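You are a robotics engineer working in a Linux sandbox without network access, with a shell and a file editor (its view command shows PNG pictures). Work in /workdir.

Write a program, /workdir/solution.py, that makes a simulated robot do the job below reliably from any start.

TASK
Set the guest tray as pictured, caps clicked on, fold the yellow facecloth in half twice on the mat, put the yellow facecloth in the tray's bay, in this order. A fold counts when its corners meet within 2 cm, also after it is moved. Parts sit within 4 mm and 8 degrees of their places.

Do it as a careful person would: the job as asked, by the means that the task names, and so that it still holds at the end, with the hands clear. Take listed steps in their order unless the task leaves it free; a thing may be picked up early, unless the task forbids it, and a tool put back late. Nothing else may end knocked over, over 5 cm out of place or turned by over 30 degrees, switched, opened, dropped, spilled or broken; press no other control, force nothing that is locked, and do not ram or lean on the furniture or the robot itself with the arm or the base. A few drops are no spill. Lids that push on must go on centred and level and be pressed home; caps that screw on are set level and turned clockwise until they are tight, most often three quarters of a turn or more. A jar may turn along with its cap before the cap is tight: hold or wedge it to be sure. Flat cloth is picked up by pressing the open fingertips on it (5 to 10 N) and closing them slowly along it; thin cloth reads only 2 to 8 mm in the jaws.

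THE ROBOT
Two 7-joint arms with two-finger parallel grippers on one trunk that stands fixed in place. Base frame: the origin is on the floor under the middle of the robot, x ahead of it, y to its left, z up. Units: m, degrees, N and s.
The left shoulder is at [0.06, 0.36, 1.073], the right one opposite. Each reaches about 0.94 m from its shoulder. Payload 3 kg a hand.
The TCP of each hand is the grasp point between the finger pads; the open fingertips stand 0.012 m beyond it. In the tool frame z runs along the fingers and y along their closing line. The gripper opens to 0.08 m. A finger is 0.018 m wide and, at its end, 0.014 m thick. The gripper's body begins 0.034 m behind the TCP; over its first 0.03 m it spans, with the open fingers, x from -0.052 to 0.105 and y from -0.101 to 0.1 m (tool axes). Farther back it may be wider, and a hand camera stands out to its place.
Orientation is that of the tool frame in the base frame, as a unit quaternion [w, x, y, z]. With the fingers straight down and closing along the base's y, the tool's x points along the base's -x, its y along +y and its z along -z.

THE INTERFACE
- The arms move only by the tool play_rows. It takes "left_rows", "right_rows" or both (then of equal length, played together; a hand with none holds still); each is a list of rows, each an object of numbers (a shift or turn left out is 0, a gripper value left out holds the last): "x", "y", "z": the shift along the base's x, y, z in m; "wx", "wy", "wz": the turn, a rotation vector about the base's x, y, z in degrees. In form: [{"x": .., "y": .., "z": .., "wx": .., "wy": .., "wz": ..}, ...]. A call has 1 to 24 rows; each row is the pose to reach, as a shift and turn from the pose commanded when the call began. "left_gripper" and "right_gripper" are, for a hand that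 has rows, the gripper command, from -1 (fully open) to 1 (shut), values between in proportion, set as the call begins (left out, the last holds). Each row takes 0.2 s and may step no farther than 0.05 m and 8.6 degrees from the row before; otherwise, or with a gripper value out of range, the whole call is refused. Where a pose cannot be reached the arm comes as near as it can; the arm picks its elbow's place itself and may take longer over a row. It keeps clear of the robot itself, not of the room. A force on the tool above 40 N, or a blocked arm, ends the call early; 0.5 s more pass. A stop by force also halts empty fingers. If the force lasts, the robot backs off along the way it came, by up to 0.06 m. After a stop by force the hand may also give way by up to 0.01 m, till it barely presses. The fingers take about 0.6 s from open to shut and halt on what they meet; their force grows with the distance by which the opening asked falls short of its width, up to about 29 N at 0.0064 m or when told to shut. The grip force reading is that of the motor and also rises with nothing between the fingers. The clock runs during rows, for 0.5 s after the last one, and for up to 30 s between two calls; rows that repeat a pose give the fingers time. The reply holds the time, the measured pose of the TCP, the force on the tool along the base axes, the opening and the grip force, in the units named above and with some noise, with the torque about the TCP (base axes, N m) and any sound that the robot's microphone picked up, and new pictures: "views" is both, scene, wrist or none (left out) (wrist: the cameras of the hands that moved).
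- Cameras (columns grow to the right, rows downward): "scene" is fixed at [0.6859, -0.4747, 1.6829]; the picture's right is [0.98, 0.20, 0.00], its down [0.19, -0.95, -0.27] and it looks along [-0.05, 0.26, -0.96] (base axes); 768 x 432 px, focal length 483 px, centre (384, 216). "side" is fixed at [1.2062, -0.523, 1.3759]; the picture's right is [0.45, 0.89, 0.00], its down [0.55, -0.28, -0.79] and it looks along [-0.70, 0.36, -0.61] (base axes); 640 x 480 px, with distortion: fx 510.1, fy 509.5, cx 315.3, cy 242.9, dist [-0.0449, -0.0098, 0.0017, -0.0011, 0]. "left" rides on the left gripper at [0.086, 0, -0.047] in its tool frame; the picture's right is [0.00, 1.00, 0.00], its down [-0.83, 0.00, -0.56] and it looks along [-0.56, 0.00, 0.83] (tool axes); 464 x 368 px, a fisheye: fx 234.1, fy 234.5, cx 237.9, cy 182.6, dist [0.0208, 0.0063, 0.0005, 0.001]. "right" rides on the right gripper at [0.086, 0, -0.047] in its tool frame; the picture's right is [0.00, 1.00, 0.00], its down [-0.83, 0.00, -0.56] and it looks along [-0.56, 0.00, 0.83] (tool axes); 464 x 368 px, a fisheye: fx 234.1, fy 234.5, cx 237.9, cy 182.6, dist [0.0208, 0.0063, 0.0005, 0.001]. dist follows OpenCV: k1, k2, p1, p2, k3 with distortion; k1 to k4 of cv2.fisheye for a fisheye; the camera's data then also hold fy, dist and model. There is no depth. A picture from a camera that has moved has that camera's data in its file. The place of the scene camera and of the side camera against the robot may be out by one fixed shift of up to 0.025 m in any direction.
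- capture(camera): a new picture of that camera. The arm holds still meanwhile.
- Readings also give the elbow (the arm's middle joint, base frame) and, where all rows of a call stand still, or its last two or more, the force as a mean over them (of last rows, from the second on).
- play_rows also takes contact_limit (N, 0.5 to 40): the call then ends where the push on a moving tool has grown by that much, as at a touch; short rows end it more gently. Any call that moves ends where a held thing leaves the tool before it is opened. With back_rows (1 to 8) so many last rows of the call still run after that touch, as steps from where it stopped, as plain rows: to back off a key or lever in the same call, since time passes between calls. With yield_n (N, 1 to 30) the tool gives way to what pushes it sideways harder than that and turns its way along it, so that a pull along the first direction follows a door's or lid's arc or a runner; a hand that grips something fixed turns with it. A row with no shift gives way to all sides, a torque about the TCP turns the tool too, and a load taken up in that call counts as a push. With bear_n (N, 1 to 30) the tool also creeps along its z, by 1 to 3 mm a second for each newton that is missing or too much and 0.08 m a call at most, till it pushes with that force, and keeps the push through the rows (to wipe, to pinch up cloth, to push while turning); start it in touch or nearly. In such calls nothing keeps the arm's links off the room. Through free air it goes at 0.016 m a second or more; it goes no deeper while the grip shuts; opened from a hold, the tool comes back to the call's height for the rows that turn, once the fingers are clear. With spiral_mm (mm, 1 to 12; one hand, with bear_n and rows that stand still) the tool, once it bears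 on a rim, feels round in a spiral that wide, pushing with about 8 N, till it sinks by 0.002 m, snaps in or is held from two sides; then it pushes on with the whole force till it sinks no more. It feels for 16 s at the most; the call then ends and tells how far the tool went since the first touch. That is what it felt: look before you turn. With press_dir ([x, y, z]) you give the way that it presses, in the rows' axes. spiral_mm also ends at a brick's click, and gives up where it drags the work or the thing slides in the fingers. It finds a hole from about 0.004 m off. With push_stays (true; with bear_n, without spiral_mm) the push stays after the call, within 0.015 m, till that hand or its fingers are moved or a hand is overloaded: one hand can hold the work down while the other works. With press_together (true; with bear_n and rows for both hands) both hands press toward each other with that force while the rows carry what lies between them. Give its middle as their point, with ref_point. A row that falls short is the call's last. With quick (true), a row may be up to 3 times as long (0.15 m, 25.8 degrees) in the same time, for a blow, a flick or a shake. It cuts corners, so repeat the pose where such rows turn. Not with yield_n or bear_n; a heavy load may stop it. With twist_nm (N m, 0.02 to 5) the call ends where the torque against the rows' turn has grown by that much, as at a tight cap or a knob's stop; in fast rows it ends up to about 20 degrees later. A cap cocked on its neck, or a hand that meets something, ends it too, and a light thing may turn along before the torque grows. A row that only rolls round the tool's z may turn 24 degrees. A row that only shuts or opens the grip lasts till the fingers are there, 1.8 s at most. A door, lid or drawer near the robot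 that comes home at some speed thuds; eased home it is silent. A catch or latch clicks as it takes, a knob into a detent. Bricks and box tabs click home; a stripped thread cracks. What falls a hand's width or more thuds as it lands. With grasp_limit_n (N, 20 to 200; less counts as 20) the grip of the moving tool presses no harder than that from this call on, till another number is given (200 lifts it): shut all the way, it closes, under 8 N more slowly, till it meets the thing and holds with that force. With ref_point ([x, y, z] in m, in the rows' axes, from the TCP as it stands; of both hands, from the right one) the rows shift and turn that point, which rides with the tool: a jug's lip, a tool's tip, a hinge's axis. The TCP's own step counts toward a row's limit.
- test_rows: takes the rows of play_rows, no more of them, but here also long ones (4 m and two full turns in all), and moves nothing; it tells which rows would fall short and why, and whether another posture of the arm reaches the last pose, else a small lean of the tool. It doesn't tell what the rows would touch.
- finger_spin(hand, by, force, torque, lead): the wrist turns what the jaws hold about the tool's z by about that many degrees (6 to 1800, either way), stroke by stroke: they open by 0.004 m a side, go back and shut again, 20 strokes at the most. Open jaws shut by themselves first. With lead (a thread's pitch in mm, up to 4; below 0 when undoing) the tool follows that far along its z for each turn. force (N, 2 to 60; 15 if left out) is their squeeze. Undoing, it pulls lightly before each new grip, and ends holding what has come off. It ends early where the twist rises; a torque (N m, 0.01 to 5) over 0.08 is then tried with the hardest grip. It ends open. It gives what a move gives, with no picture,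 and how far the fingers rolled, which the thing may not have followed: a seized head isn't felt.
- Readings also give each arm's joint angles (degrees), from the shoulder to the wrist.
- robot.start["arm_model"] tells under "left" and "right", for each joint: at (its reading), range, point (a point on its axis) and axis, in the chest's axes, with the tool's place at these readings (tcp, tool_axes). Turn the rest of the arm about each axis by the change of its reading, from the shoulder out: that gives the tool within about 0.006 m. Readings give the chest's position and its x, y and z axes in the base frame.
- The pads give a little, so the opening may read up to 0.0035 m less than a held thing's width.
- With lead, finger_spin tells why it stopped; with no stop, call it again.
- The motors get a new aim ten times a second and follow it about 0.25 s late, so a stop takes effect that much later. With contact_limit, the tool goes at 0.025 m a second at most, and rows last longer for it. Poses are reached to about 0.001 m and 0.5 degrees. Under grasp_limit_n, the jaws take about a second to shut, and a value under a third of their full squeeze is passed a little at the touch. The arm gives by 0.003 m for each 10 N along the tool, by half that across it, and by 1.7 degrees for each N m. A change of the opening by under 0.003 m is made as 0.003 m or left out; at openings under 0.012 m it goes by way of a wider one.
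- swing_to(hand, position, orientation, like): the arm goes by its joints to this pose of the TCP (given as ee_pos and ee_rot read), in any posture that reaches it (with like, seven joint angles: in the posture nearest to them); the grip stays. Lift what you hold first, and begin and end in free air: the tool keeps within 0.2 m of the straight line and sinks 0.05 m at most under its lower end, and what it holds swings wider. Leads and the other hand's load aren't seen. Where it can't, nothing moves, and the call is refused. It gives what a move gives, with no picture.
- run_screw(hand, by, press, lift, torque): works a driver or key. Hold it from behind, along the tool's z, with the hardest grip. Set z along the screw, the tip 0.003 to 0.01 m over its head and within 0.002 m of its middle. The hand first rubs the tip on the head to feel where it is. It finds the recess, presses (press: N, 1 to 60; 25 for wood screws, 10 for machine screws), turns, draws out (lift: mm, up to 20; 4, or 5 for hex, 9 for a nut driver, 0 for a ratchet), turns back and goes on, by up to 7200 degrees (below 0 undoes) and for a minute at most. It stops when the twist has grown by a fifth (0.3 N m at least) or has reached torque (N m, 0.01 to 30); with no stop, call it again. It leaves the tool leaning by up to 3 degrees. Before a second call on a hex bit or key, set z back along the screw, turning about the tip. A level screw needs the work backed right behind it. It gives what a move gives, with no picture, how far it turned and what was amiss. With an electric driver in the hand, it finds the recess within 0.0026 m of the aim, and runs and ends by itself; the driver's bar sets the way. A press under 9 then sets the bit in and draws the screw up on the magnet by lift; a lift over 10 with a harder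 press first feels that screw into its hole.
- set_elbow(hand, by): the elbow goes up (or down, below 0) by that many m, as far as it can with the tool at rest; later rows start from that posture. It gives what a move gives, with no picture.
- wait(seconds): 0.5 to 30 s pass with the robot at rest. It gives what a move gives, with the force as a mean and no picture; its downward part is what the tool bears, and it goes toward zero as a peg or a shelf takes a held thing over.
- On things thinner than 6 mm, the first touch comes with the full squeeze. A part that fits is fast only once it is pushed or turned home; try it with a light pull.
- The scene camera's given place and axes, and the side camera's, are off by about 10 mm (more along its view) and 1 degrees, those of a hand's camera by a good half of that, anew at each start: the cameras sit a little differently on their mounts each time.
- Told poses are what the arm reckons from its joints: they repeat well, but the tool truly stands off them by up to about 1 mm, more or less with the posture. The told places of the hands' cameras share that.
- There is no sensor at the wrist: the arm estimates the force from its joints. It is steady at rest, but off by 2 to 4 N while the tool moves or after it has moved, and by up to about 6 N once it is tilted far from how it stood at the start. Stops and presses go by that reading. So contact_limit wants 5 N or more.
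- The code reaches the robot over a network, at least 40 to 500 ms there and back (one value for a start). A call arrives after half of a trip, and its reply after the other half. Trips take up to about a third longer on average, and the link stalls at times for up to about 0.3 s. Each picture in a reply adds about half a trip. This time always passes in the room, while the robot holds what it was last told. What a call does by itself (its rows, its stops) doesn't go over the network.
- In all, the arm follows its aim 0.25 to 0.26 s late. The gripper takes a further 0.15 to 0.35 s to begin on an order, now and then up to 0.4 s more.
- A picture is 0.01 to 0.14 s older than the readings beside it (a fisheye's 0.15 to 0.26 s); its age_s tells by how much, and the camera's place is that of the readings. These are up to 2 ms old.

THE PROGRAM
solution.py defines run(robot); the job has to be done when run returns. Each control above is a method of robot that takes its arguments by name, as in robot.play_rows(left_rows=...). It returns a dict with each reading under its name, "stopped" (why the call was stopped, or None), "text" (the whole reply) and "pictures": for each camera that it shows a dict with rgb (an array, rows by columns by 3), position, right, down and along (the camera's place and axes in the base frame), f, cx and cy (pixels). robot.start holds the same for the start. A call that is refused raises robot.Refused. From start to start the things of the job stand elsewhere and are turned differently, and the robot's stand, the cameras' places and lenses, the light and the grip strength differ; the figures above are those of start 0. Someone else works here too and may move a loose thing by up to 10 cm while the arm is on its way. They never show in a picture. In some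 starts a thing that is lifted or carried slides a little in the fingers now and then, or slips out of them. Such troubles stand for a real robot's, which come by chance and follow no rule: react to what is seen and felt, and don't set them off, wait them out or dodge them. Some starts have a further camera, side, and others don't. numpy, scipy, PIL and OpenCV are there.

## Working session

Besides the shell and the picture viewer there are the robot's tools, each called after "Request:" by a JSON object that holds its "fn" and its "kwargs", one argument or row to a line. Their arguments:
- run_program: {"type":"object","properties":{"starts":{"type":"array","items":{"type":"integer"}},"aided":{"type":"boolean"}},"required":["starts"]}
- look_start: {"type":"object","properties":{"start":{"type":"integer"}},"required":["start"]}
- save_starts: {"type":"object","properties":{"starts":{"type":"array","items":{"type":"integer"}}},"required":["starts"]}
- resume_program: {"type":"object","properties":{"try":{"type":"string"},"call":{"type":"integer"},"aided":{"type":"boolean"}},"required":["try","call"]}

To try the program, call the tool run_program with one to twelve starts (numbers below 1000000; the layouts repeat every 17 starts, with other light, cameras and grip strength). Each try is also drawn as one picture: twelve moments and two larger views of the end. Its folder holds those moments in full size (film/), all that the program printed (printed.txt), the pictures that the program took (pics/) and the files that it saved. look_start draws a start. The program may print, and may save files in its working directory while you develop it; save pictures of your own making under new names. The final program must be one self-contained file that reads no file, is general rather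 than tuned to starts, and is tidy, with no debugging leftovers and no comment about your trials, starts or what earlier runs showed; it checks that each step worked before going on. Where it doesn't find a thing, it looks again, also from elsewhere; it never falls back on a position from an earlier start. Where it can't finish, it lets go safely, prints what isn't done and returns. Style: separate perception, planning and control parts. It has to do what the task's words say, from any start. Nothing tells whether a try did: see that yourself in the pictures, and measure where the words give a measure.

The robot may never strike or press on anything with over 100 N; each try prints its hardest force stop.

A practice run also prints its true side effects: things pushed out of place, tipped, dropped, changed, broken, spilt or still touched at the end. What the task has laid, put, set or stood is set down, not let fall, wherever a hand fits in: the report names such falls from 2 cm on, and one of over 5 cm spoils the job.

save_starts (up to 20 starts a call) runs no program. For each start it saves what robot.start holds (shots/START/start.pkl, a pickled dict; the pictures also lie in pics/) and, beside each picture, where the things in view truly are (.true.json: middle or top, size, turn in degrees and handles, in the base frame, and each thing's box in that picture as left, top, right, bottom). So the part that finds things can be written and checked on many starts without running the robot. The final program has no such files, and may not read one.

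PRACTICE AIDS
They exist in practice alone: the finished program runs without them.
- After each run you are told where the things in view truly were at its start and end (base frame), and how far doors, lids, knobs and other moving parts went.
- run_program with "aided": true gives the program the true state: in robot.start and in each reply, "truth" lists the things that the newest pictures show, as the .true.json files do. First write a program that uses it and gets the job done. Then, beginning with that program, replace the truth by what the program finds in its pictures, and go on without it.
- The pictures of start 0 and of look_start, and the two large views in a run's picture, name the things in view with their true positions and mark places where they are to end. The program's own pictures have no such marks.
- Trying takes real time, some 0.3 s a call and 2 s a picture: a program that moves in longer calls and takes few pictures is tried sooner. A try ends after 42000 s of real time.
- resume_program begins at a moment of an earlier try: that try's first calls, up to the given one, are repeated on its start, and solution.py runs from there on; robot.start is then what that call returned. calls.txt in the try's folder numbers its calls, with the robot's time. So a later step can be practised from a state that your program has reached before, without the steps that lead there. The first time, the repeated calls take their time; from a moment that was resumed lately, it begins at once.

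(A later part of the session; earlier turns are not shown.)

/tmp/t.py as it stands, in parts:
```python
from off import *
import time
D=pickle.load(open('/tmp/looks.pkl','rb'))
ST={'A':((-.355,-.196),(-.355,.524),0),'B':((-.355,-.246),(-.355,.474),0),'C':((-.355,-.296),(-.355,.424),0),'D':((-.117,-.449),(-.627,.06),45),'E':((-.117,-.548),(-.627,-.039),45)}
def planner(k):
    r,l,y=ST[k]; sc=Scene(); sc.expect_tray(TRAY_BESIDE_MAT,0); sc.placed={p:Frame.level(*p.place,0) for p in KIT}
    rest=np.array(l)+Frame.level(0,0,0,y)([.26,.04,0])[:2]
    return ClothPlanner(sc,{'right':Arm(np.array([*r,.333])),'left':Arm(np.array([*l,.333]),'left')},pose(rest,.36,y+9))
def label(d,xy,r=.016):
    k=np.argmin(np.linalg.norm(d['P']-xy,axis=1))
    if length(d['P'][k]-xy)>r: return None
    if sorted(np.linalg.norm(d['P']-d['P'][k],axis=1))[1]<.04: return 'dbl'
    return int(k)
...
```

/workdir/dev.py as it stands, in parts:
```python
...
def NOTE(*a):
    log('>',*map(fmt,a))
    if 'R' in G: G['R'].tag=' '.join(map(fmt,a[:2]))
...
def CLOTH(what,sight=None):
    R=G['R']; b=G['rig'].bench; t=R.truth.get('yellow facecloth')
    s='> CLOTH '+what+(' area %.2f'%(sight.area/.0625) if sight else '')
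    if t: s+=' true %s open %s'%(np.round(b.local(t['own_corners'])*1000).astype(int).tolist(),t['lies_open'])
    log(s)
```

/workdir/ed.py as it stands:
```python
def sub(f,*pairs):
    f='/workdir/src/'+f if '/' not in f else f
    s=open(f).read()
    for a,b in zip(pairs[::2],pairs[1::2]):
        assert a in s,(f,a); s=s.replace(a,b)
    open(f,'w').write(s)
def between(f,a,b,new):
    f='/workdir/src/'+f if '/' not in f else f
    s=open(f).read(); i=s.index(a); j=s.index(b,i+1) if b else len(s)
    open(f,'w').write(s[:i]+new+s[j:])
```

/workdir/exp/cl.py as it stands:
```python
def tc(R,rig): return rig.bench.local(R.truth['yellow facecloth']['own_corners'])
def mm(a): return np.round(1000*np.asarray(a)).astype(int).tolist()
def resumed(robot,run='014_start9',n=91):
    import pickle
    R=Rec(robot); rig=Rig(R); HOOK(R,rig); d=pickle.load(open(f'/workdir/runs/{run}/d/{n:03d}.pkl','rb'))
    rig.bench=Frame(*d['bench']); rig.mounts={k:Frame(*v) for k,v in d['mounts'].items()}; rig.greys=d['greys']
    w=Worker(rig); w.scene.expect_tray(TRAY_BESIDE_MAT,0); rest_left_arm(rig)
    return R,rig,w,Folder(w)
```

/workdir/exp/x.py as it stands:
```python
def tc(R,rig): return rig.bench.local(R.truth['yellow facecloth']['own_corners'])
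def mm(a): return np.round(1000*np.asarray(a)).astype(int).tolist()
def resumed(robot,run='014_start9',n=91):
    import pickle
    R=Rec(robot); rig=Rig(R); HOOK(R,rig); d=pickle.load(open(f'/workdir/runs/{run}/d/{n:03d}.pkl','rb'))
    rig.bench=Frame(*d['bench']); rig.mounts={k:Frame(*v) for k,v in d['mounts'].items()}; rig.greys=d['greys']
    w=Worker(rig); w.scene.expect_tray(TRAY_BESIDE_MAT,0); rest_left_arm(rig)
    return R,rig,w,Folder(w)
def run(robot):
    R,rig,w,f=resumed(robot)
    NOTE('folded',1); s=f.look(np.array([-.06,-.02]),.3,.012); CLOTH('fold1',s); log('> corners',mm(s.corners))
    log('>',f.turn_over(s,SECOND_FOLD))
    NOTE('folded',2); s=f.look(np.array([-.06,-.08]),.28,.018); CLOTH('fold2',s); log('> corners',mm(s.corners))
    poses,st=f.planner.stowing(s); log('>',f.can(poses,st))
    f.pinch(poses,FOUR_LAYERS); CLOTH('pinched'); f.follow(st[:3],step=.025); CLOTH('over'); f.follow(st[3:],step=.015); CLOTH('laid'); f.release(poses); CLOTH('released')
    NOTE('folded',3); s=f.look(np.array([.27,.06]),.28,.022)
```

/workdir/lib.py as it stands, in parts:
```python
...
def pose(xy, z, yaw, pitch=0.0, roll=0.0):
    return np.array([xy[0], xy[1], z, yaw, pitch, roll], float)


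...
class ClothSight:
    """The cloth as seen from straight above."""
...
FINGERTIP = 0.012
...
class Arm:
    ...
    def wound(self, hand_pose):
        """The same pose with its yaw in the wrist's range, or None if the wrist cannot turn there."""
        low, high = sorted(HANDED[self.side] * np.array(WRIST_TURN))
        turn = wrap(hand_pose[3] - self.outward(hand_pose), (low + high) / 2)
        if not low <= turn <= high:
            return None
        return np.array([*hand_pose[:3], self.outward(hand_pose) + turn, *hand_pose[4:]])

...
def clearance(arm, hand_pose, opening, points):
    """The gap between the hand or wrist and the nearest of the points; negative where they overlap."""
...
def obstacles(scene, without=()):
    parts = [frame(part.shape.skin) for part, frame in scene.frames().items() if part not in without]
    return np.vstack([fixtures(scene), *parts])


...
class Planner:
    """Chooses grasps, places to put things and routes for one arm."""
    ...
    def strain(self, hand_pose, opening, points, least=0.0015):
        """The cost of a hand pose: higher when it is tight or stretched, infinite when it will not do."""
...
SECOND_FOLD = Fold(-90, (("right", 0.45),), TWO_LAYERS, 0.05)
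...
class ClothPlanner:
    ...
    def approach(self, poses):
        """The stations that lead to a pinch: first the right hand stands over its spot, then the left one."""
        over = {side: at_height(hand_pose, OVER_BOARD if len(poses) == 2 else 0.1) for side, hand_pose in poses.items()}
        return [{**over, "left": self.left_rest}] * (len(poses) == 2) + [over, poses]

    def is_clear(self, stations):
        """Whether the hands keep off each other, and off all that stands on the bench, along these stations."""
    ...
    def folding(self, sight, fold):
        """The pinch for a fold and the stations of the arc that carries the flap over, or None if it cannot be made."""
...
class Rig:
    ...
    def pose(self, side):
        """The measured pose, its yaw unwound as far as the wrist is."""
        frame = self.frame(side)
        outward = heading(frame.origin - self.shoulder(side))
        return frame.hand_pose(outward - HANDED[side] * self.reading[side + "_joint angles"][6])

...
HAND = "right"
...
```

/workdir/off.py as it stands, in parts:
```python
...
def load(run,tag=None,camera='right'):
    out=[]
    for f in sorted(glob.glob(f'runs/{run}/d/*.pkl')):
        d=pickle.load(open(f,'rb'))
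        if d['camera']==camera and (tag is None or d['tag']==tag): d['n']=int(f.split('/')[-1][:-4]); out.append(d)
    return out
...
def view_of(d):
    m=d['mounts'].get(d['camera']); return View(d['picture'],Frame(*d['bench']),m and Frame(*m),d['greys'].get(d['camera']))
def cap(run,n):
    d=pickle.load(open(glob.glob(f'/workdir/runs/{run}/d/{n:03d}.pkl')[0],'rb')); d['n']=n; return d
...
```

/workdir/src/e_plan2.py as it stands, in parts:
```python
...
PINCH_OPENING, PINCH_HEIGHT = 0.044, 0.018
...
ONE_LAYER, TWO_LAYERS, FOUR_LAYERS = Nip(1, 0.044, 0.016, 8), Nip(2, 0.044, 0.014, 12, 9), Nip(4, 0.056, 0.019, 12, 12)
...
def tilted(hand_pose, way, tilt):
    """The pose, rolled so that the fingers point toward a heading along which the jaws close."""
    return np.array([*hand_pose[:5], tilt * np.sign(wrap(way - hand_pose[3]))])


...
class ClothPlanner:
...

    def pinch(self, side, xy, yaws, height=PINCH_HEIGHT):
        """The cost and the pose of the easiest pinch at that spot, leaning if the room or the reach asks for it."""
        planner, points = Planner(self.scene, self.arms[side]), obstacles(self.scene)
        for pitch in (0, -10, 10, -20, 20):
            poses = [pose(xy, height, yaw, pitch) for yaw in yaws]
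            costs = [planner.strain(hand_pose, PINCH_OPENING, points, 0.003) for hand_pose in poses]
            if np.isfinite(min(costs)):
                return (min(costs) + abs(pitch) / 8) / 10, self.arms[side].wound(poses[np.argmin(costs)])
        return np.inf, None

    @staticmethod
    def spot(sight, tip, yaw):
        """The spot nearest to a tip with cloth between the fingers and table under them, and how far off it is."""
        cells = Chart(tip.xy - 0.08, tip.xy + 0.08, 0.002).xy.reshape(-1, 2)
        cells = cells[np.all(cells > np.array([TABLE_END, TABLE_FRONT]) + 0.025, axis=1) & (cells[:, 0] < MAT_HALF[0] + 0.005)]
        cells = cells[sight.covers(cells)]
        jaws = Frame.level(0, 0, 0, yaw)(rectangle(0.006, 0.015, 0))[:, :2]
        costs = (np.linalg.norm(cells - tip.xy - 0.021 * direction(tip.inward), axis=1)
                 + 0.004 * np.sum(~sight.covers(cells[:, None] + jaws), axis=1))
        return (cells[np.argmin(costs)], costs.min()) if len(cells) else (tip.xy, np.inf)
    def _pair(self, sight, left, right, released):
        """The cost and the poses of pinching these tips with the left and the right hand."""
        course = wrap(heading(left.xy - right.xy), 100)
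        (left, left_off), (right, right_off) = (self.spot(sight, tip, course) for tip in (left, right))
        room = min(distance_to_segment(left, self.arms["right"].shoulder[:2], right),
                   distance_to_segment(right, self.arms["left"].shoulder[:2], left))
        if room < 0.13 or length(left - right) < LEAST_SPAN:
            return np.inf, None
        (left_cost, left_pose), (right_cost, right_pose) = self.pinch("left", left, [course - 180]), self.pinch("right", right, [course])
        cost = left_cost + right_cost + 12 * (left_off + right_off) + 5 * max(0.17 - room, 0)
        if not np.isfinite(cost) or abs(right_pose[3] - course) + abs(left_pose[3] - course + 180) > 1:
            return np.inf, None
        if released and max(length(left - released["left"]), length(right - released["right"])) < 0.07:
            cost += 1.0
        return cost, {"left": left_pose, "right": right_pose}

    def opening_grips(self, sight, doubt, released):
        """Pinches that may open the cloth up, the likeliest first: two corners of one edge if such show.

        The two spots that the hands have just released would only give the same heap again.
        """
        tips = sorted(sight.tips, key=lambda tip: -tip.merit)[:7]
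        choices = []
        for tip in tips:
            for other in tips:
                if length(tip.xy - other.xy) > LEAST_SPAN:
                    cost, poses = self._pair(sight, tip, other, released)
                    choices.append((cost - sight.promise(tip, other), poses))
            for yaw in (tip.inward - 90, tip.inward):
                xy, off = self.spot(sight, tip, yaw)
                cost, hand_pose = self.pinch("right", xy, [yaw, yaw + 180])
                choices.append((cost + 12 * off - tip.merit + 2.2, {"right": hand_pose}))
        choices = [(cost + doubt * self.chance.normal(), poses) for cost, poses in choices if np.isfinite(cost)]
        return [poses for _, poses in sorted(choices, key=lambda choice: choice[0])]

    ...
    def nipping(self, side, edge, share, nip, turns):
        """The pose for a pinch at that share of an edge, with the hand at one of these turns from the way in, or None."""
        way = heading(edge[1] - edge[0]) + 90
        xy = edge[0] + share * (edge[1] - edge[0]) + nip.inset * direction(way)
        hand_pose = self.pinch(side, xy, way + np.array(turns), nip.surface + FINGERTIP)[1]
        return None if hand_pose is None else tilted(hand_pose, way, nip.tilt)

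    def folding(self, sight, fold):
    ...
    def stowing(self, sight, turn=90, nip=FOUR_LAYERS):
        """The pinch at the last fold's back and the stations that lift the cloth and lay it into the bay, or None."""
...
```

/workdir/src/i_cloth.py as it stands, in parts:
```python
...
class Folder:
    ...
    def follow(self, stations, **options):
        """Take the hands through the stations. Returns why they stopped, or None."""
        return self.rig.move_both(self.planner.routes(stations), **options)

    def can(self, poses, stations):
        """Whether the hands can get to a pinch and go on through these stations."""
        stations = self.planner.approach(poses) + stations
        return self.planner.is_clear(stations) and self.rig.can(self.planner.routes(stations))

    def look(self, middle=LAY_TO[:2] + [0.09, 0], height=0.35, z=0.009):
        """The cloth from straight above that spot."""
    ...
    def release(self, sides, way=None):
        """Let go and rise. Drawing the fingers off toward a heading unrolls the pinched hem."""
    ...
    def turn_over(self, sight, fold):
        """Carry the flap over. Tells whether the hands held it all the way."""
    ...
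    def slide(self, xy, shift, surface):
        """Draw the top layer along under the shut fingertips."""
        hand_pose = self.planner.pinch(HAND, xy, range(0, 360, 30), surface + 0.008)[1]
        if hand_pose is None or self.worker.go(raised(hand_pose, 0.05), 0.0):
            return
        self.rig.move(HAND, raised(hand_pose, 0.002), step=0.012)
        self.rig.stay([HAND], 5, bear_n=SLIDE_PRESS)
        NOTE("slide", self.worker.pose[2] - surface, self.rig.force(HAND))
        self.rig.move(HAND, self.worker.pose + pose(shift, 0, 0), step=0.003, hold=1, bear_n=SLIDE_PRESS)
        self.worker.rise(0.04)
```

```bash
cd /workdir && cat runs/022_start9/log.txt | head -30; ls runs/022_start9/d; cat > /tmp/u.py <<'EOF'
from off import *
exec(open('/tmp/t.py').read().split('def label')[0].split('import time')[1].replace("D=pickle.load(open('/tmp/looks.pkl','rb'))",""))
import glob
d=cap('022_start9',int(sorted(glob.glob('runs/022_start9/d/*.pkl'))[0][-7:-4])); s=ClothSight(view_of(d),.012); print(s.corners)
for k in 'ACE':
    P=planner(k); pl=P.folding(s,SECOND_FOLD); print(k,pl and pl[0], pl and P.is_clear(P.approach(pl[0])+pl[1]))
    if pl:
        pts=obstacles(P.scene)
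        for st in P.approach(pl[0])+pl[1]: print(st['right']*[1000,1000,1000,1,1,1], clearance(P.arms['right'],st['right'],.044,pts))
EOF
./py /tmp/u.py
```

```text
 #1 n=2 t=248.6  l [0.3201, 0.4, 1.0995] F[0.5, -0.4, 0.5] w30.3 g0  
    miss l [ 0.1  0.1 -0.5] [-0.   0.1  0. ]
> folded 1
 #2 n=3 t=249.8 {'right_gripper': -1.0} r [0.4752, 0.0363, 0.9666] F[-0.4, -1.5, 0.6] w79.9 g0  
    miss r [0.1 0.3 0.2] [0.  0.  0.1]
 #3 capture right folded 1
> CLOTH fold1 area 0.52 true [[-134, 97, 7], [-101, -157, 8], [-107, -152, 21], [-136, 95, 21]] open 0.51
> corners [[-136, 100], [-105, -151], [19, -142], [-12, 115]]
> False
> folded 2
 #4 n=4 t=251.4 {'right_gripper': -1.0} r [0.4337, -0.0059, 0.9464] F[-0.6, -2.1, 1.5] w79.9 g0  
    miss r [-0.1  0.4 -0. ] [ 0.1  0.  -0.2]
 #5 capture right folded 2
> CLOTH fold2 area 0.50 true [[-134, 97, 7], [-101, -157, 8], [-107, -152, 21], [-136, 95, 21]] open 0.51
> corners [[-134, 98], [-103, -150], [16, -139], [-14, 112]]
 #6 test every row is in reach
> True
 #7 n=13 t=254.9 {'right_gripper': -0.4} r [0.497, 0.0314, 0.9467] F[-0.2, -2.7, 0.3] w55.8 g0  
    miss r [-0.2  0.8  0.3] [-0.2  0.  -0.4]
 #8 n=13 t=258.0 {'right_gripper': -0.4} r [0.54, 0.0563, 0.8399] F[-0.1, -1.2, 0.2] w55.8 g0  
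    miss r [-0.3  0.1 -0.1] [ 0.1  0.1 -0.1]
 #9 n=1 t=258.8  r [0.5405, 0.0566, 0.8255] F[1.1, -0.3, 1.6] w55.8 g0  
    miss r [-0.2  0.7  0.5] [-0.1  0.1 -0. ]
 #10 n=3 t=260.2  r [0.5404, 0.0564, 0.7832] F[-0.5, -2.4, 1.4] w55.8 g0  
    miss r [-0.1  0.5  0.2] [-0.1  0.1 -0.1]
 #11 n=10 t=262.7 {'bear_n': 12} r [0.538, 0.0534, 0.7634] F[-1.9, -2.8, 12.1] w55.1 g0  
    miss r [  0.3  -3.3 -19.6] [-0.8  0.  -0.1]
 #12 n=8 t=266.5 {'right_gripper': 1.0, 'bear_n': 12, 'grasp_limit_n': 29} r [0.5367, 0.0515, 0.7606] F[-3.1, -4.6, 13.5] w8.8 g28  
    miss r [ 0.4 -2.3 -2.8] [0.8 0.1 0. ]
 #13 n=1 t=267.3  r [0.5367, 0.0515, 0.7606] F[-3.1, -4.7, 13.3] w8.8 g28  
003.pkl
005.pkl
021.pkl
[[-0.14  0.1 ]
 [-0.1  -0.15]
 [ 0.02 -0.14]
 [-0.01  0.12]]
A {'right': array([-0.07,  0.09,  0.03,  7.03,  0.  , -9.  ])} True
[-66.31  94.34 100.     7.03   0.    -9.  ] 0.028965717584099243
[-66.31  94.34  27.     7.03   0.    -9.  ] 0.02159134521270519
[-65.32  87.1   60.18   7.03   0.    -7.97] 0.02387422257745856
[-62.53  66.48  89.59   7.03   0.    -5.05] 0.04583264007523724
[-58.34  35.62 110.78   7.03   0.    -0.67] 0.07385501463423721
[-53.4   -0.78 120.5    7.03   0.     4.5 ] 0.1019207410753731
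[-48.46 -37.18 117.28   7.03   0.     9.67] 0.12823928586175914
[-44.28 -68.04 101.61   7.03   0.    14.05] 0.1446966292653547
[-41.48 -88.66  75.88   7.03   0.    16.97] 0.15218824958103055
[-40.5  -95.9   44.     7.03   0.    18.  ] 0.14622905455163315
C {'right': array([-0.07,  0.09,  0.03,  7.03,  0.  , -9.  ])} True
[-66.31  94.34 100.     7.03   0.    -9.  ] 0.028965717584099243
[-66.31  94.34  27.     7.03   0.    -9.  ] 0.02159134521270519
[-65.32  87.1   60.18   7.03   0.    -7.97] 0.02387422257745856
[-62.53  66.48  89.59   7.03   0.    -5.05] 0.04583264007523724
[-58.34  35.62 110.78   7.03   0.    -0.67] 0.07385501463423721
[-53.4   -0.78 120.5    7.03   0.     4.5 ] 0.1019207410753731
[-48.46 -37.18 117.28   7.03   0.     9.67] 0.12823928586175914
[-44.28 -68.04 101.61   7.03   0.    14.05] 0.1446966292653547
[-41.48 -88.66  75.88   7.03   0.    16.97] 0.15218824958103055
[-40.5  -95.9   44.     7.03   0.    18.  ] 0.14622905455163315
E {'right': array([ -0.07,   0.09,   0.03, 187.03,   0.  ,   9.  ])} False
[-66.31  94.34 100.   187.03   0.     9.  ] 0.026575692130528294
[-66.31  94.34  27.   187.03   0.     9.  ] 0.0009646763644036715
[-65.32  87.1   60.18 187.03   0.     7.97] 0.01664683632588599
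[-62.53  66.48  89.59 187.03   0.     5.05] 0.041161273048385474
[-58.34  35.62 110.78 187.03   0.     0.67] 0.0713057209274742
[-53.4   -0.78 120.5  187.03   0.    -4.5 ] 0.10017995106096117
[-48.46 -37.18 117.28 187.03   0.    -9.67] 0.12346836117376328
[-44.28 -68.04 101.61 187.03   0.   -14.05] 0.13069491193560834
[-41.48 -88.66  75.88 187.03   0.   -16.97] 0.13044086990239706
[-40.5  -95.9   44.   187.03   0.   -18.  ] 0.13035166220349748
```

```bash
cd /workdir && cat > /tmp/e.py <<'EOF'
from ed import *
f='src/e_plan2.py'
between(f,'    def pinch(self, side, xy, yaws','    @staticmethod\n    def spot','''    def pinch(self, side, choices):
        """The cost and the pose of the easiest of these pinches, leaning if the room or the reach asks for it."""
        planner, points = Planner(self.scene, self.arms[side]), obstacles(self.scene)
        for pitch in (0, -10, 10, -20, 20):
            poses = [hand_pose + [0, 0, 0, 0, pitch, 0] for hand_pose in choices]
            costs = [planner.strain(hand_pose, PINCH_OPENING, points, 0.003) for hand_pose in poses]
            if np.isfinite(min(costs)):
                return (min(costs) + abs(pitch) / 8) / 10, self.arms[side].wound(poses[np.argmin(costs)])
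        return np.inf, None

''')
sub(f,'''(left_cost, left_pose), (right_cost, right_pose) = self.pinch("left", left, [course - 180]), self.pinch("right", right, [course])''',
'''left_cost, left_pose = self.pinch("left", [pose(left, PINCH_HEIGHT, course - 180)])
        right_cost, right_pose = self.pinch("right", [pose(right, PINCH_HEIGHT, course)])''',
'''self.pinch("right", xy, [yaw, yaw + 180])''','''self.pinch("right", [pose(xy, PINCH_HEIGHT, yaw + turn) for turn in (0, 180)])''',
'''        hand_pose = self.pinch(side, xy, way + np.array(turns), nip.surface + FINGERTIP)[1]
        return None if hand_pose is None else tilted(hand_pose, way, nip.tilt)
''','''        return self.pinch(side, [tilted(pose(xy, nip.surface + FINGERTIP, way + turn), way, nip.tilt) for turn in turns])[1]
''')
sub('src/i_cloth.py','self.planner.pinch(HAND, xy, range(0, 360, 30), surface + 0.008)[1]','self.planner.pinch(HAND, [pose(xy, surface + 0.008, yaw) for yaw in range(0, 360, 30)])[1]')
EOF
./py /tmp/e.py; cat exp/cl.py - > exp/x.py <<'EOF'
def run(robot):
    R,rig,w,f=resumed(robot)
    NOTE('folded',1); s=f.look(np.array([-.06,-.02]),.3,.012); CLOTH('fold1',s); log('> corners',mm(s.corners))
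    if not f.turn_over(s,SECOND_FOLD): return
    NOTE('folded',2); s=f.look(np.array([-.06,-.08]),.28,.018); CLOTH('fold2',s); log('> corners',mm(s.corners))
    poses,st=f.planner.stowing(s); log('>',f.can(poses,st))
    f.pinch(poses,FOUR_LAYERS); CLOTH('pinched'); f.follow(st[:3],step=.025); CLOTH('over'); f.follow(st[3:],step=.015); CLOTH('laid'); f.release(poses); CLOTH('released')
    NOTE('folded',3); s=f.look(np.array([.27,.06]),.28,.022)
EOF
python build.py exp/x.py; ./py /tmp/u.py | grep right
```

```text
A {'right': array([-0.07,  0.09,  0.03,  7.03,  0.  , -9.  ])} True
C {'right': array([-0.07,  0.09,  0.03,  7.03,  0.  , -9.  ])} True
E {'right': array([-0.07,  0.09,  0.03,  7.03,  0.  , -9.  ])} True
```

Request:
{"fn": "resume_program", "kwargs": {
  "try": "020_start9",
  "call": 109,
  "aided": true
}}

```text
start 9: the program ran to its end; ended at 321 s after 35 calls; force stops 0; side effects: none; picture: runs/023_start9/film.png
truly, at the start (base frame, m): soap dish middle [0.819, -0.462, 0.749], turned -41.0 degrees; soap rest middle [0.785, -0.536, 0.746], turned -25.0 degrees; guest soap middle [0.726, -0.433, 0.749], turned 52.0 degrees; cotton pot middle [0.785, -0.378, 0.763], turned -48.0 degrees; pot lid middle [0.67, -0.383, 0.749], turned -51.0 degrees; shampoo bottle middle [0.653, -0.245, 0.78], turned -59.0 degrees; lotion bottle middle [0.612, -0.344, 0.78], turned -114.0 degrees; shower gel bottle middle [0.699, -0.278, 0.78], turned -42.0 degrees; bath oil bottle middle [0.658, -0.312, 0.78], turned -54.0 degrees; bottle cap middle [0.58, -0.289, 0.748], turned -26.0 degrees; bottle cap middle [0.523, -0.321, 0.748], turned -112.0 degrees; bottle cap middle [0.562, -0.364, 0.748], turned -154.0 degrees; bottle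 cap middle [0.683, -0.472, 0.748], turned 129.0 degrees; yellow facecloth middle [0.478, -0.055, 0.765], its own corners [[0.387, -0.092, 0.755], [0.467, -0.075, 0.746], [0.606, -0.125, 0.758], [0.385, -0.063, 0.759]], 32% lying open; mat top [0.531, -0.056, 0.743], turned -45.0 degrees; tray's bay top [0.778, -0.19, 0.748], turned -45.0 degrees
truly, at the end (base frame, m): soap dish middle [0.819, -0.462, 0.749], turned -41.0 degrees; soap rest middle [0.785, -0.536, 0.746], turned -25.0 degrees; guest soap middle [0.726, -0.433, 0.749], turned 52.0 degrees; cotton pot middle [0.785, -0.378, 0.763], turned -48.0 degrees; pot lid middle [0.67, -0.383, 0.749], turned -51.0 degrees; shampoo bottle middle [0.653, -0.245, 0.78], turned -59.0 degrees; lotion bottle middle [0.612, -0.344, 0.78], turned -114.0 degrees; shower gel bottle middle [0.699, -0.278, 0.78], turned -42.0 degrees; bath oil bottle middle [0.658, -0.312, 0.78], turned -54.0 degrees; bottle cap middle [0.58, -0.289, 0.748], turned -26.0 degrees; bottle cap middle [0.523, -0.321, 0.748], turned -112.0 degrees; bottle cap middle [0.562, -0.364, 0.748], turned -154.0 degrees; bottle cap middle [0.683, -0.472, 0.748], turned 129.0 degrees; yellow facecloth middle [0.774, -0.197, 0.768], its own corners [[0.717, -0.182, 0.751], [0.796, -0.103, 0.751], [0.786, -0.109, 0.752], [0.782, -0.148, 0.751]], 28% lying open; mat top [0.531, -0.056, 0.743], turned -45.0 degrees; tray's bay top [0.778, -0.19, 0.748], turned -45.0 degrees
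```

```bash
cd /workdir && grep -v miss runs/023_start9/log.txt | cut -c1-220; cat sh.py; ./py sh.py 023 folded
```

```text
 #1 n=2 t=248.6  l [0.3201, 0.4, 1.0995] F[0.5, -0.4, 0.5] w30.3 g0  
> folded 1
 #2 n=3 t=249.8 {'right_gripper': -1.0} r [0.4752, 0.0363, 0.9666] F[-0.6, -1.4, 0.6] w79.9 g0  
 #3 capture right folded 1
> CLOTH fold1 area 0.52 true [[-134, 97, 7], [-101, -157, 8], [-107, -152, 21], [-136, 95, 21]] open 0.51
> corners [[-136, 100], [-105, -151], [19, -142], [-12, 115]]
 #4 test every row is in reach
 #5 n=13 t=253.3 {'right_gripper': -0.1} r [0.5217, 0.0499, 0.9666] F[0.0, -0.8, 1.5] w43.9 g0  
 #6 n=13 t=256.5 {'right_gripper': -0.1} r [0.5499, 0.0585, 0.84] F[0.4, -2.3, 0.4] w43.9 g0  
 #7 n=1 t=257.3  r [0.5495, 0.0583, 0.825] F[0.3, -1.2, 1.6] w43.9 g0  
 #8 n=4 t=258.7  r [0.5501, 0.0584, 0.7714] F[0.5, -0.8, 1.3] w43.9 g0  
 #9 n=8 t=260.9 {'bear_n': 12} r [0.5493, 0.0569, 0.7606] F[-2.1, -3.9, 12.1] w43.2 g0  
 #10 n=8 t=264.0 {'right_gripper': 1.0, 'bear_n': 12, 'grasp_limit_n': 29} r [0.5506, 0.0585, 0.7597] F[3.0, -1.1, 12.3] w13.9 g24  
 #11 n=1 t=264.8  r [0.5506, 0.0585, 0.7597] F[2.9, -1.2, 12.4] w13.9 g24  
> pinched ('right', 0.0139, 0.0197)
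 #12 n=18 t=269.1  r [0.4327, -0.0958, 0.7764] F[1.7, -1.4, 1.5] w12.6 g29  
> CLOTH carried true [[-104, -106, 24], [-101, -157, 11], [-108, -145, 15], [-95, -131, 40]] open 0.29
 #13 n=5 t=271.1 {'right_gripper': 0.25} r [0.4326, -0.0958, 0.7765] F[1.6, -1.2, 1.4] w29.6 g0  
 #14 n=5 t=272.6  r [0.4078, -0.1204, 0.8349] F[0.4, -2.4, 1.2] w29.6 g0  
> folded 2
 #15 n=13 t=276.6 {'right_gripper': -1.0} r [0.4192, -0.0682, 0.9467] F[0.3, -1.3, 1.5] w79.6 g0  
 #16 n=13 t=279.8 {'right_gripper': -1.0} r [0.4335, -0.0058, 0.947] F[0.5, -2.0, 0.2] w79.6 g0  
 #17 capture right folded 2
> CLOTH fold2 area 0.28 true [[-102, -106, 24], [-101, -157, 11], [-108, -145, 15], [-94, -140, 19]] open 0.29
> corners [[-126, -9], [-101, -147], [17, -130], [-5, 1]]
 #18 test every row is in reach
> True
 #19 n=1 t=280.9  r [0.4336, -0.0059, 0.947] F[0.4, -2.0, 0.1] w79.6 g0  
 #20 swing_to t=283.7 {'hand': 'right', 'position': [0.459132396390232, 0.01851439421912187, 0.99], 'orientation': [np.float64(0.0), np.float64(-0.693387110698594), np.float64(0.7205652744318557), np.float64(0.0)], 'like
 #21 n=12 t=286.7 {'right_gripper': -0.4} r [0.4647, -0.0105, 0.99] F[1.3, 0.3, 0.0] w55.8 g0  
 #22 n=12 t=289.6 {'right_gripper': -0.4} r [0.4693, -0.0271, 0.8395] F[0.4, -1.9, 1.5] w55.8 g0  
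 #23 n=1 t=290.4  r [0.4694, -0.0272, 0.8254] F[0.2, -1.0, 1.0] w55.8 g0  
 #24 n=3 t=291.6  r [0.4697, -0.0271, 0.7826] F[0.7, -0.4, 1.6] w55.8 g0  
 #25 n=10 t=294.3 {'bear_n': 12} r [0.4664, -0.0297, 0.7636] F[-0.6, -0.6, 11.4] w55.4 g0  
 #26 n=8 t=297.8 {'right_gripper': 1.0, 'bear_n': 12, 'grasp_limit_n': 29} r [0.4647, -0.0324, 0.7634] F[-4.3, -10.6, 14.8] w10.9 g25  
 #27 n=1 t=298.6  r [0.4647, -0.0324, 0.7634] F[-4.4, -10.7, 14.9] w10.9 g24  
> pinched ('right', 0.0109, 0.0234)
> CLOTH pinched true [[-96, -95, 25], [-101, -157, 11], [-107, -141, 16], [-90, -131, 19]] open 0.27
 #28 n=12 t=301.6  r [0.5272, -0.0913, 0.9265] F[-0.4, -1.3, 0.8] w9.2 g27  
 #29 n=12 t=304.6  r [0.8129, -0.1542, 0.9295] F[-0.9, -1.9, 0.6] w9.2 g26  
> CLOTH over true [[226, 97, 128], [222, 133, 38], [224, 124, 64], [239, 112, 80]] open 0.11
 #30 n=13 t=307.7  r [0.7572, -0.2107, 0.7906] F[0.0, -1.5, 2.3] w9.2 g26  
> CLOTH laid true [[222, 42, 11], [222, 154, 11], [220, 142, 12], [244, 112, 11]] open 0.26
 #31 n=5 t=314.1 {'right_gripper': -0.1} r [0.7565, -0.2106, 0.79] F[1.0, -1.5, 1.3] w44.2 g0  
 #32 n=4 t=315.5  r [0.7563, -0.2099, 0.8397] F[0.4, -1.2, 1.1] w44.2 g0  
> CLOTH released true [[222, 42, 11], [222, 155, 11], [219, 143, 12], [244, 112, 11]] open 0.28
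> folded 3
 #33 n=11 t=318.3 {'right_gripper': -1.0} r [0.7635, -0.1846, 0.9461] F[0.8, -2.0, -0.6] w79.9 g0  
 #34 n=11 t=321.0 {'right_gripper': -1.0} r [0.7738, -0.1525, 0.9468] F[-0.4, -1.3, 0.1] w79.9 g0  
 #35 capture right folded 3
"sh.py RUN[_starts] [tags]: close-ups of the cloth, with true corners"
from off import *
a=sys.argv[1].split('_'); tags=tuple((sys.argv[2] if len(sys.argv)>2 else 'folded').split(',')); sc=float(sys.argv[3]) if len(sys.argv)>3 else 1.2
runs=sorted(glob.glob(f'runs/{int(a[0]):03d}_start*')) if len(a)==1 else [f'runs/{int(a[0]):03d}_start{k}' for k in a[1].split(',')]
ims=[];lab=[]
for r in runs:
    r=r.split('/')[1]
    for d in load(r):
        if not d['tag'].startswith(tags): continue
        v=view_of(d); b=Frame(*d['bench']); t=[x for x in d['truth'] or [] if 'cloth' in x['name']]
        P=CLOTH_CHART.xy[CLOTH_CHART.of(v,cloth_mask(v),.015)>.5] if not t else None
        c=b.local(t[0]['centre'])[:2] if t else P.mean(0); hx,hy=.11,.145
        im=ortho(v,(c[0]-hx,c[0]+hx),(c[1]-hy,c[1]+hy),.015,.001/sc).copy()
        for k,q in enumerate(b.local(t[0]['own_corners']) if t else []):
            p=(int((q[0]-c[0]+hx)*1000*sc),int((c[1]+hy-q[1])*1000*sc)); cv2.circle(im,p,2,(255,0,0),1); cv2.putText(im,str(k),np.add(p,(-10,-4)),0,.35,(0,0,255),1)
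        ims.append(im); lab.append(r.split('start')[1]+' #%d '%d['n']+d['tag'])
tile(ims,int(1590/(220*sc)),labels=lab)
```

View /workdir/runs/023_start9/film.png

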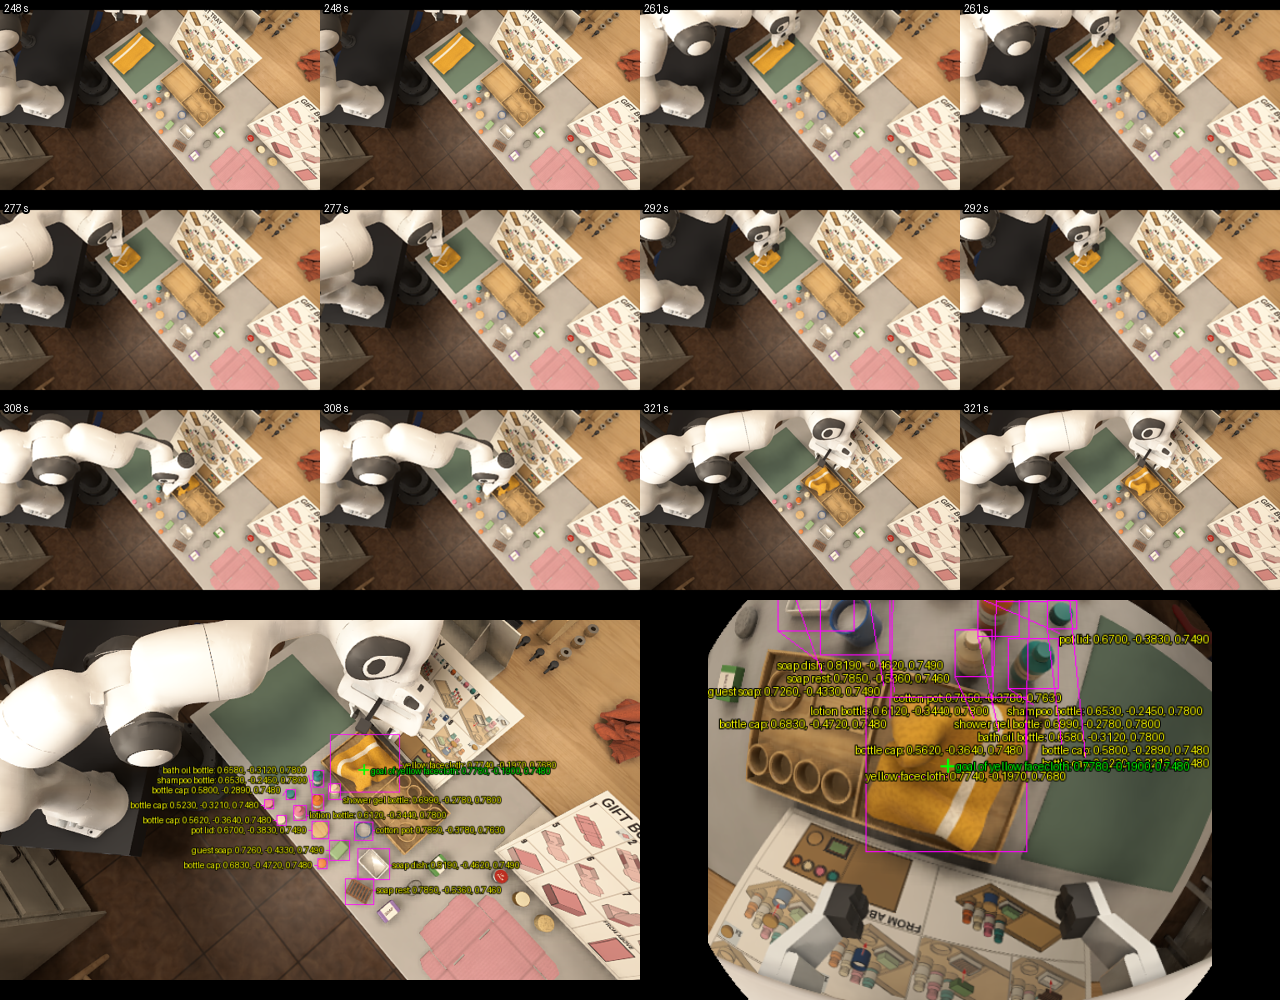

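```bash
cd /workdir && ./py sh.py 023 folded 2.2
```

```text
(no output)
```

View /workdir/v/a.png

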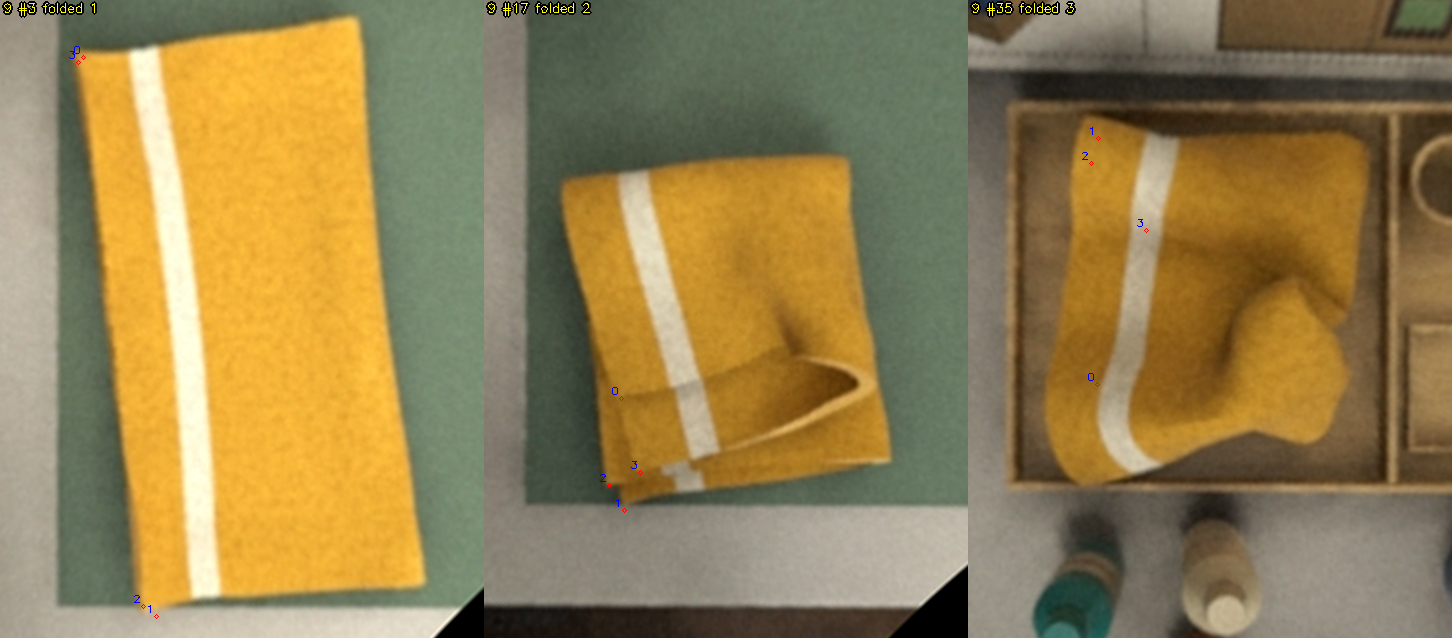

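```bash
cd /workdir && grep '^>' runs/021_start9/log.txt | cut -c1-200; ls runs/021_start9; grep -n "def run" -A45 runs/021_start9/solution.py 2>/dev/null | tail -50
```

```text
> folded 0
> TRIAL 0.044 0.014 6 10 4 z [19, 21] w 0.0099 pinch moved [7, 7] held [[-48, 8, 1], [-59, 4, 11]] after [[10, 1, -1], [2, 6, -6]] offset before 2
> folded 1
> TRIAL 0.044 0.014 6 10 0 z [19, 20] w 0.0109 pinch moved [-3, -3] held [[-31, -43, -13], [-59, -19, 16]] after [[4, -6, -1], [0, -10, -5]] offset before 5
> folded 2
> TRIAL 0.044 0.014 10 12 4 z [21, 19] w 0.0116 pinch moved [10, 13] held [[-40, 26, -2], [-53, 21, -1]] after [[6, -1, 0], [4, 5, -3]] offset before 0
> folded 3
> TRIAL 0.044 0.014 3 18 4 z [19, 20] w 0.0133 pinch moved [7, 7] held [[-36, -35, -15], [-59, -18, 14]] after [[-3, 0, 0], [0, 0, 0]] offset before 5
> folded 4
> TRIAL 0.044 0.014 10 12 0 z [21, 20] w 0.0133 pinch moved [-1, -4] held [[-49, -3, -11], [-53, 4, 9]] after [[-5, 2, 0], [-2, 8, 1]] offset before -7
> folded 5
> TRIAL 0.044 0.014 0 20 0 z [20, 20] w 0.0058 pinch moved [1, -6] held [[-7, -61, -33], [-55, -12, 14]] after [[35, 13, -1], [3, -8, 5]] offset before 12
> folded 9
calls.txt
d
film
film.png
log.txt
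pics
printed.txt
solution.py
1899:def run(robot):
1900-    R,rig,w,f=resumed(robot)
1901-    for k,(op,inset,roll,press,steps) in enumerate([(.044,.014,6,10,4),(.044,.014,6,10,0),(.044,.014,10,12,4),(.044,.014,3,18,4),(.044,.014,10,12,0),(.044,.014,0,20,0)]):
1902-        way=-90 if k%2==0 else 90
1903-        NOTE('folded',k); s=f.look(np.array([-.06,-.02]),.3,.012); C=tc(R,rig); edge,goal=s.edges(way); n=direction(heading(edge[1]-edge[0])+90)
1904-        ks=np.argsort(C[:,:2]@n)[:2]; ks=ks[np.argsort(C[ks,2])]
1905-        p1,p2=scoop(rig,w,edge.mean(0)+inset*n,heading(n),op,roll,press,steps); W=rig.width(HAND); C1=tc(R,rig)
1906-        up=[p2+pose(n*.09*(1-np.cos(a)),.09*np.sin(a),0) for a in (.5,1,1.5)]
1907-        rig.move(HAND,*up,step=.025,hold=1); C2=tc(R,rig); top=w.pose
1908-        rig.move(HAND,*up[1::-1],p2+pose(0*n,.004,0),step=.025); f.release([HAND],heading(-n)); C3=tc(R,rig)
1909-        log('> TRIAL',op,inset,roll,press,steps,'z',mm([p1[2],p2[2]]),'w',W,'pinch moved',mm((C1-C)[ks,:2]@n),'held',mm(C2[ks]-top[:3]),'after',mm(C3[ks]-C[ks]),'offset before',mm((C[ks[1]]-C[ks[0]])[:2]@n))
1910-    NOTE('folded',9); f.look(np.array([-.06,-.02]),.3,.012)
```

```bash
cd /workdir && sed -n 1880,1899p runs/021_start9/solution.py; grep -v miss runs/021_start9/log.txt | sed -n 3,22p | cut -c1-230; grep STOP runs/021_start9/log.txt | cut -c1-300
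```

```text
def tc(R,rig): return rig.bench.local(R.truth['yellow facecloth']['own_corners'])
def mm(a): return np.round(1000*np.asarray(a)).astype(int).tolist()
def resumed(robot,run='014_start9',n=91):
    import pickle
    R=Rec(robot); rig=Rig(R); HOOK(R,rig); d=pickle.load(open(f'/workdir/runs/{run}/d/{n:03d}.pkl','rb'))
    rig.bench=Frame(*d['bench']); rig.mounts={k:Frame(*v) for k,v in d['mounts'].items()}; rig.greys=d['greys']
    w=Worker(rig); w.scene.expect_tray(TRAY_BESIDE_MAT,0); rest_left_arm(rig)
    return R,rig,w,Folder(w)
def scoop(rig,w,xy,way,op,roll,press,steps,surface=.015):
    n=direction(way); yaw=min((way-90,way+90),key=lambda y:w.planner.strain(pose(xy,.02,y),op,np.zeros((0,3))))
    sg=1 if abs(wrap(yaw-way+90))<1 else -1
    p=w.arm.wound(pose(xy,surface+.012,yaw,0,sg*roll))
    w.go(raised(p,.05),op); rig.move(HAND,p,step=.015); rig.stay([HAND],10,bear_n=press); p1=w.pose
    if steps:
        for k in range(1,steps+1):
            q=w.pose; q[:2]=p1[:2]+n*(op/2-.004)*k/steps; q[3:]=p[3:]
            rig.move(HAND,q,opening=op+(.008-op)*k/steps,step=.004,hold=1,bear_n=press)
    rig.stay([HAND],6,0.0,bear_n=press,grasp_limit_n=29); rig.stay([HAND],1)
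    return p1,w.pose
def run(robot):
 #2 n=3 t=249.8 {'right_gripper': -1.0} r [0.4754, 0.0363, 0.9664] F[-0.6, -1.4, 0.5] w79.9 g0  
 #3 capture right folded 0
 #4 n=16 t=253.8 {'right_gripper': -0.1} r [0.544, 0.0629, 0.8172] F[0.1, -2.0, 1.8] w43.9 g0  
 #5 n=4 t=255.2  r [0.5446, 0.0634, 0.7676] F[-0.4, -1.1, 2.1] w43.9 g0  
 #6 n=10 t=257.8 {'bear_n': 10} r [0.5444, 0.0625, 0.7595] F[-0.9, -4.4, 9.9] w43.9 g0  
 #7 n=3 t=258.9 {'right_gripper': 0.125, 'bear_n': 10} r [0.5426, 0.0606, 0.7593] F[3.1, 1.4, 7.2] w35.0 g0  
 #8 n=3 t=260.2 {'right_gripper': 0.35, 'bear_n': 10} r [0.5398, 0.0572, 0.7599] F[3.1, 0.8, 9.6] w25.8 g3  
 #9 n=3 t=261.3 {'right_gripper': 0.575, 'bear_n': 10} r [0.5384, 0.0555, 0.7618] F[0.2, -0.9, 4.1] w16.0 g3 STOP stopped in row 3 (right hand): the held thing left the tool; the commanded pose is now the measured one stopped in r
 #10 n=4 t=263.2 {'right_gripper': 0.8, 'bear_n': 10} r [0.535, 0.0494, 0.7608] F[3.0, 1.2, 8.1] w12.2 g20  
 #11 n=6 t=265.0 {'right_gripper': 1.0, 'bear_n': 10, 'grasp_limit_n': 29} r [0.5349, 0.0491, 0.7607] F[1.1, -1.1, 10.0] w9.9 g30  
 #12 n=1 t=265.8  r [0.5349, 0.0491, 0.7607] F[1.1, -1.0, 10.1] w9.9 g30  
 #13 n=7 t=267.7  r [0.4829, -0.0175, 0.8443] F[-0.9, 0.3, 0.4] w9.9 g29  
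 #14 n=6 t=269.5  r [0.5358, 0.0491, 0.7651] F[0.7, -1.5, 2.1] w9.9 g30  
 #15 n=5 t=271.5 {'right_gripper': 0.25} r [0.5346, 0.0491, 0.7653] F[1.2, -1.9, 2.0] w29.9 g0  
 #16 n=5 t=273.0  r [0.5557, 0.0766, 0.8234] F[-0.9, -0.1, 1.6] w29.9 g0  
> TRIAL 0.044 0.014 6 10 4 z [19, 21] w 0.0099 pinch moved [7, 7] held [[-48, 8, 1], [-59, 4, 11]] after [[10, 1, -1], [2, 6, -6]] offset before 2
> folded 1
 #17 n=16 t=276.8 {'right_gripper': -1.0} r [0.4748, 0.0364, 0.9669] F[0.5, -1.5, 0.2] w79.9 g0  
 #18 capture right folded 1
 #19 n=16 t=280.8 {'right_gripper': -0.1} r [0.4051, -0.1181, 0.8177] F[0.5, -2.0, 1.1] w43.9 g0  
 #9 n=3 t=261.3 {'right_gripper': 0.575, 'bear_n': 10} r [0.5384, 0.0555, 0.7618] F[0.2, -0.9, 4.1] w16.0 g3 STOP stopped in row 3 (right hand): the held thing left the tool; the commanded pose is now the measured one stopped in row 3 (right hand): the held thing left the tool; the commanded pose is
```

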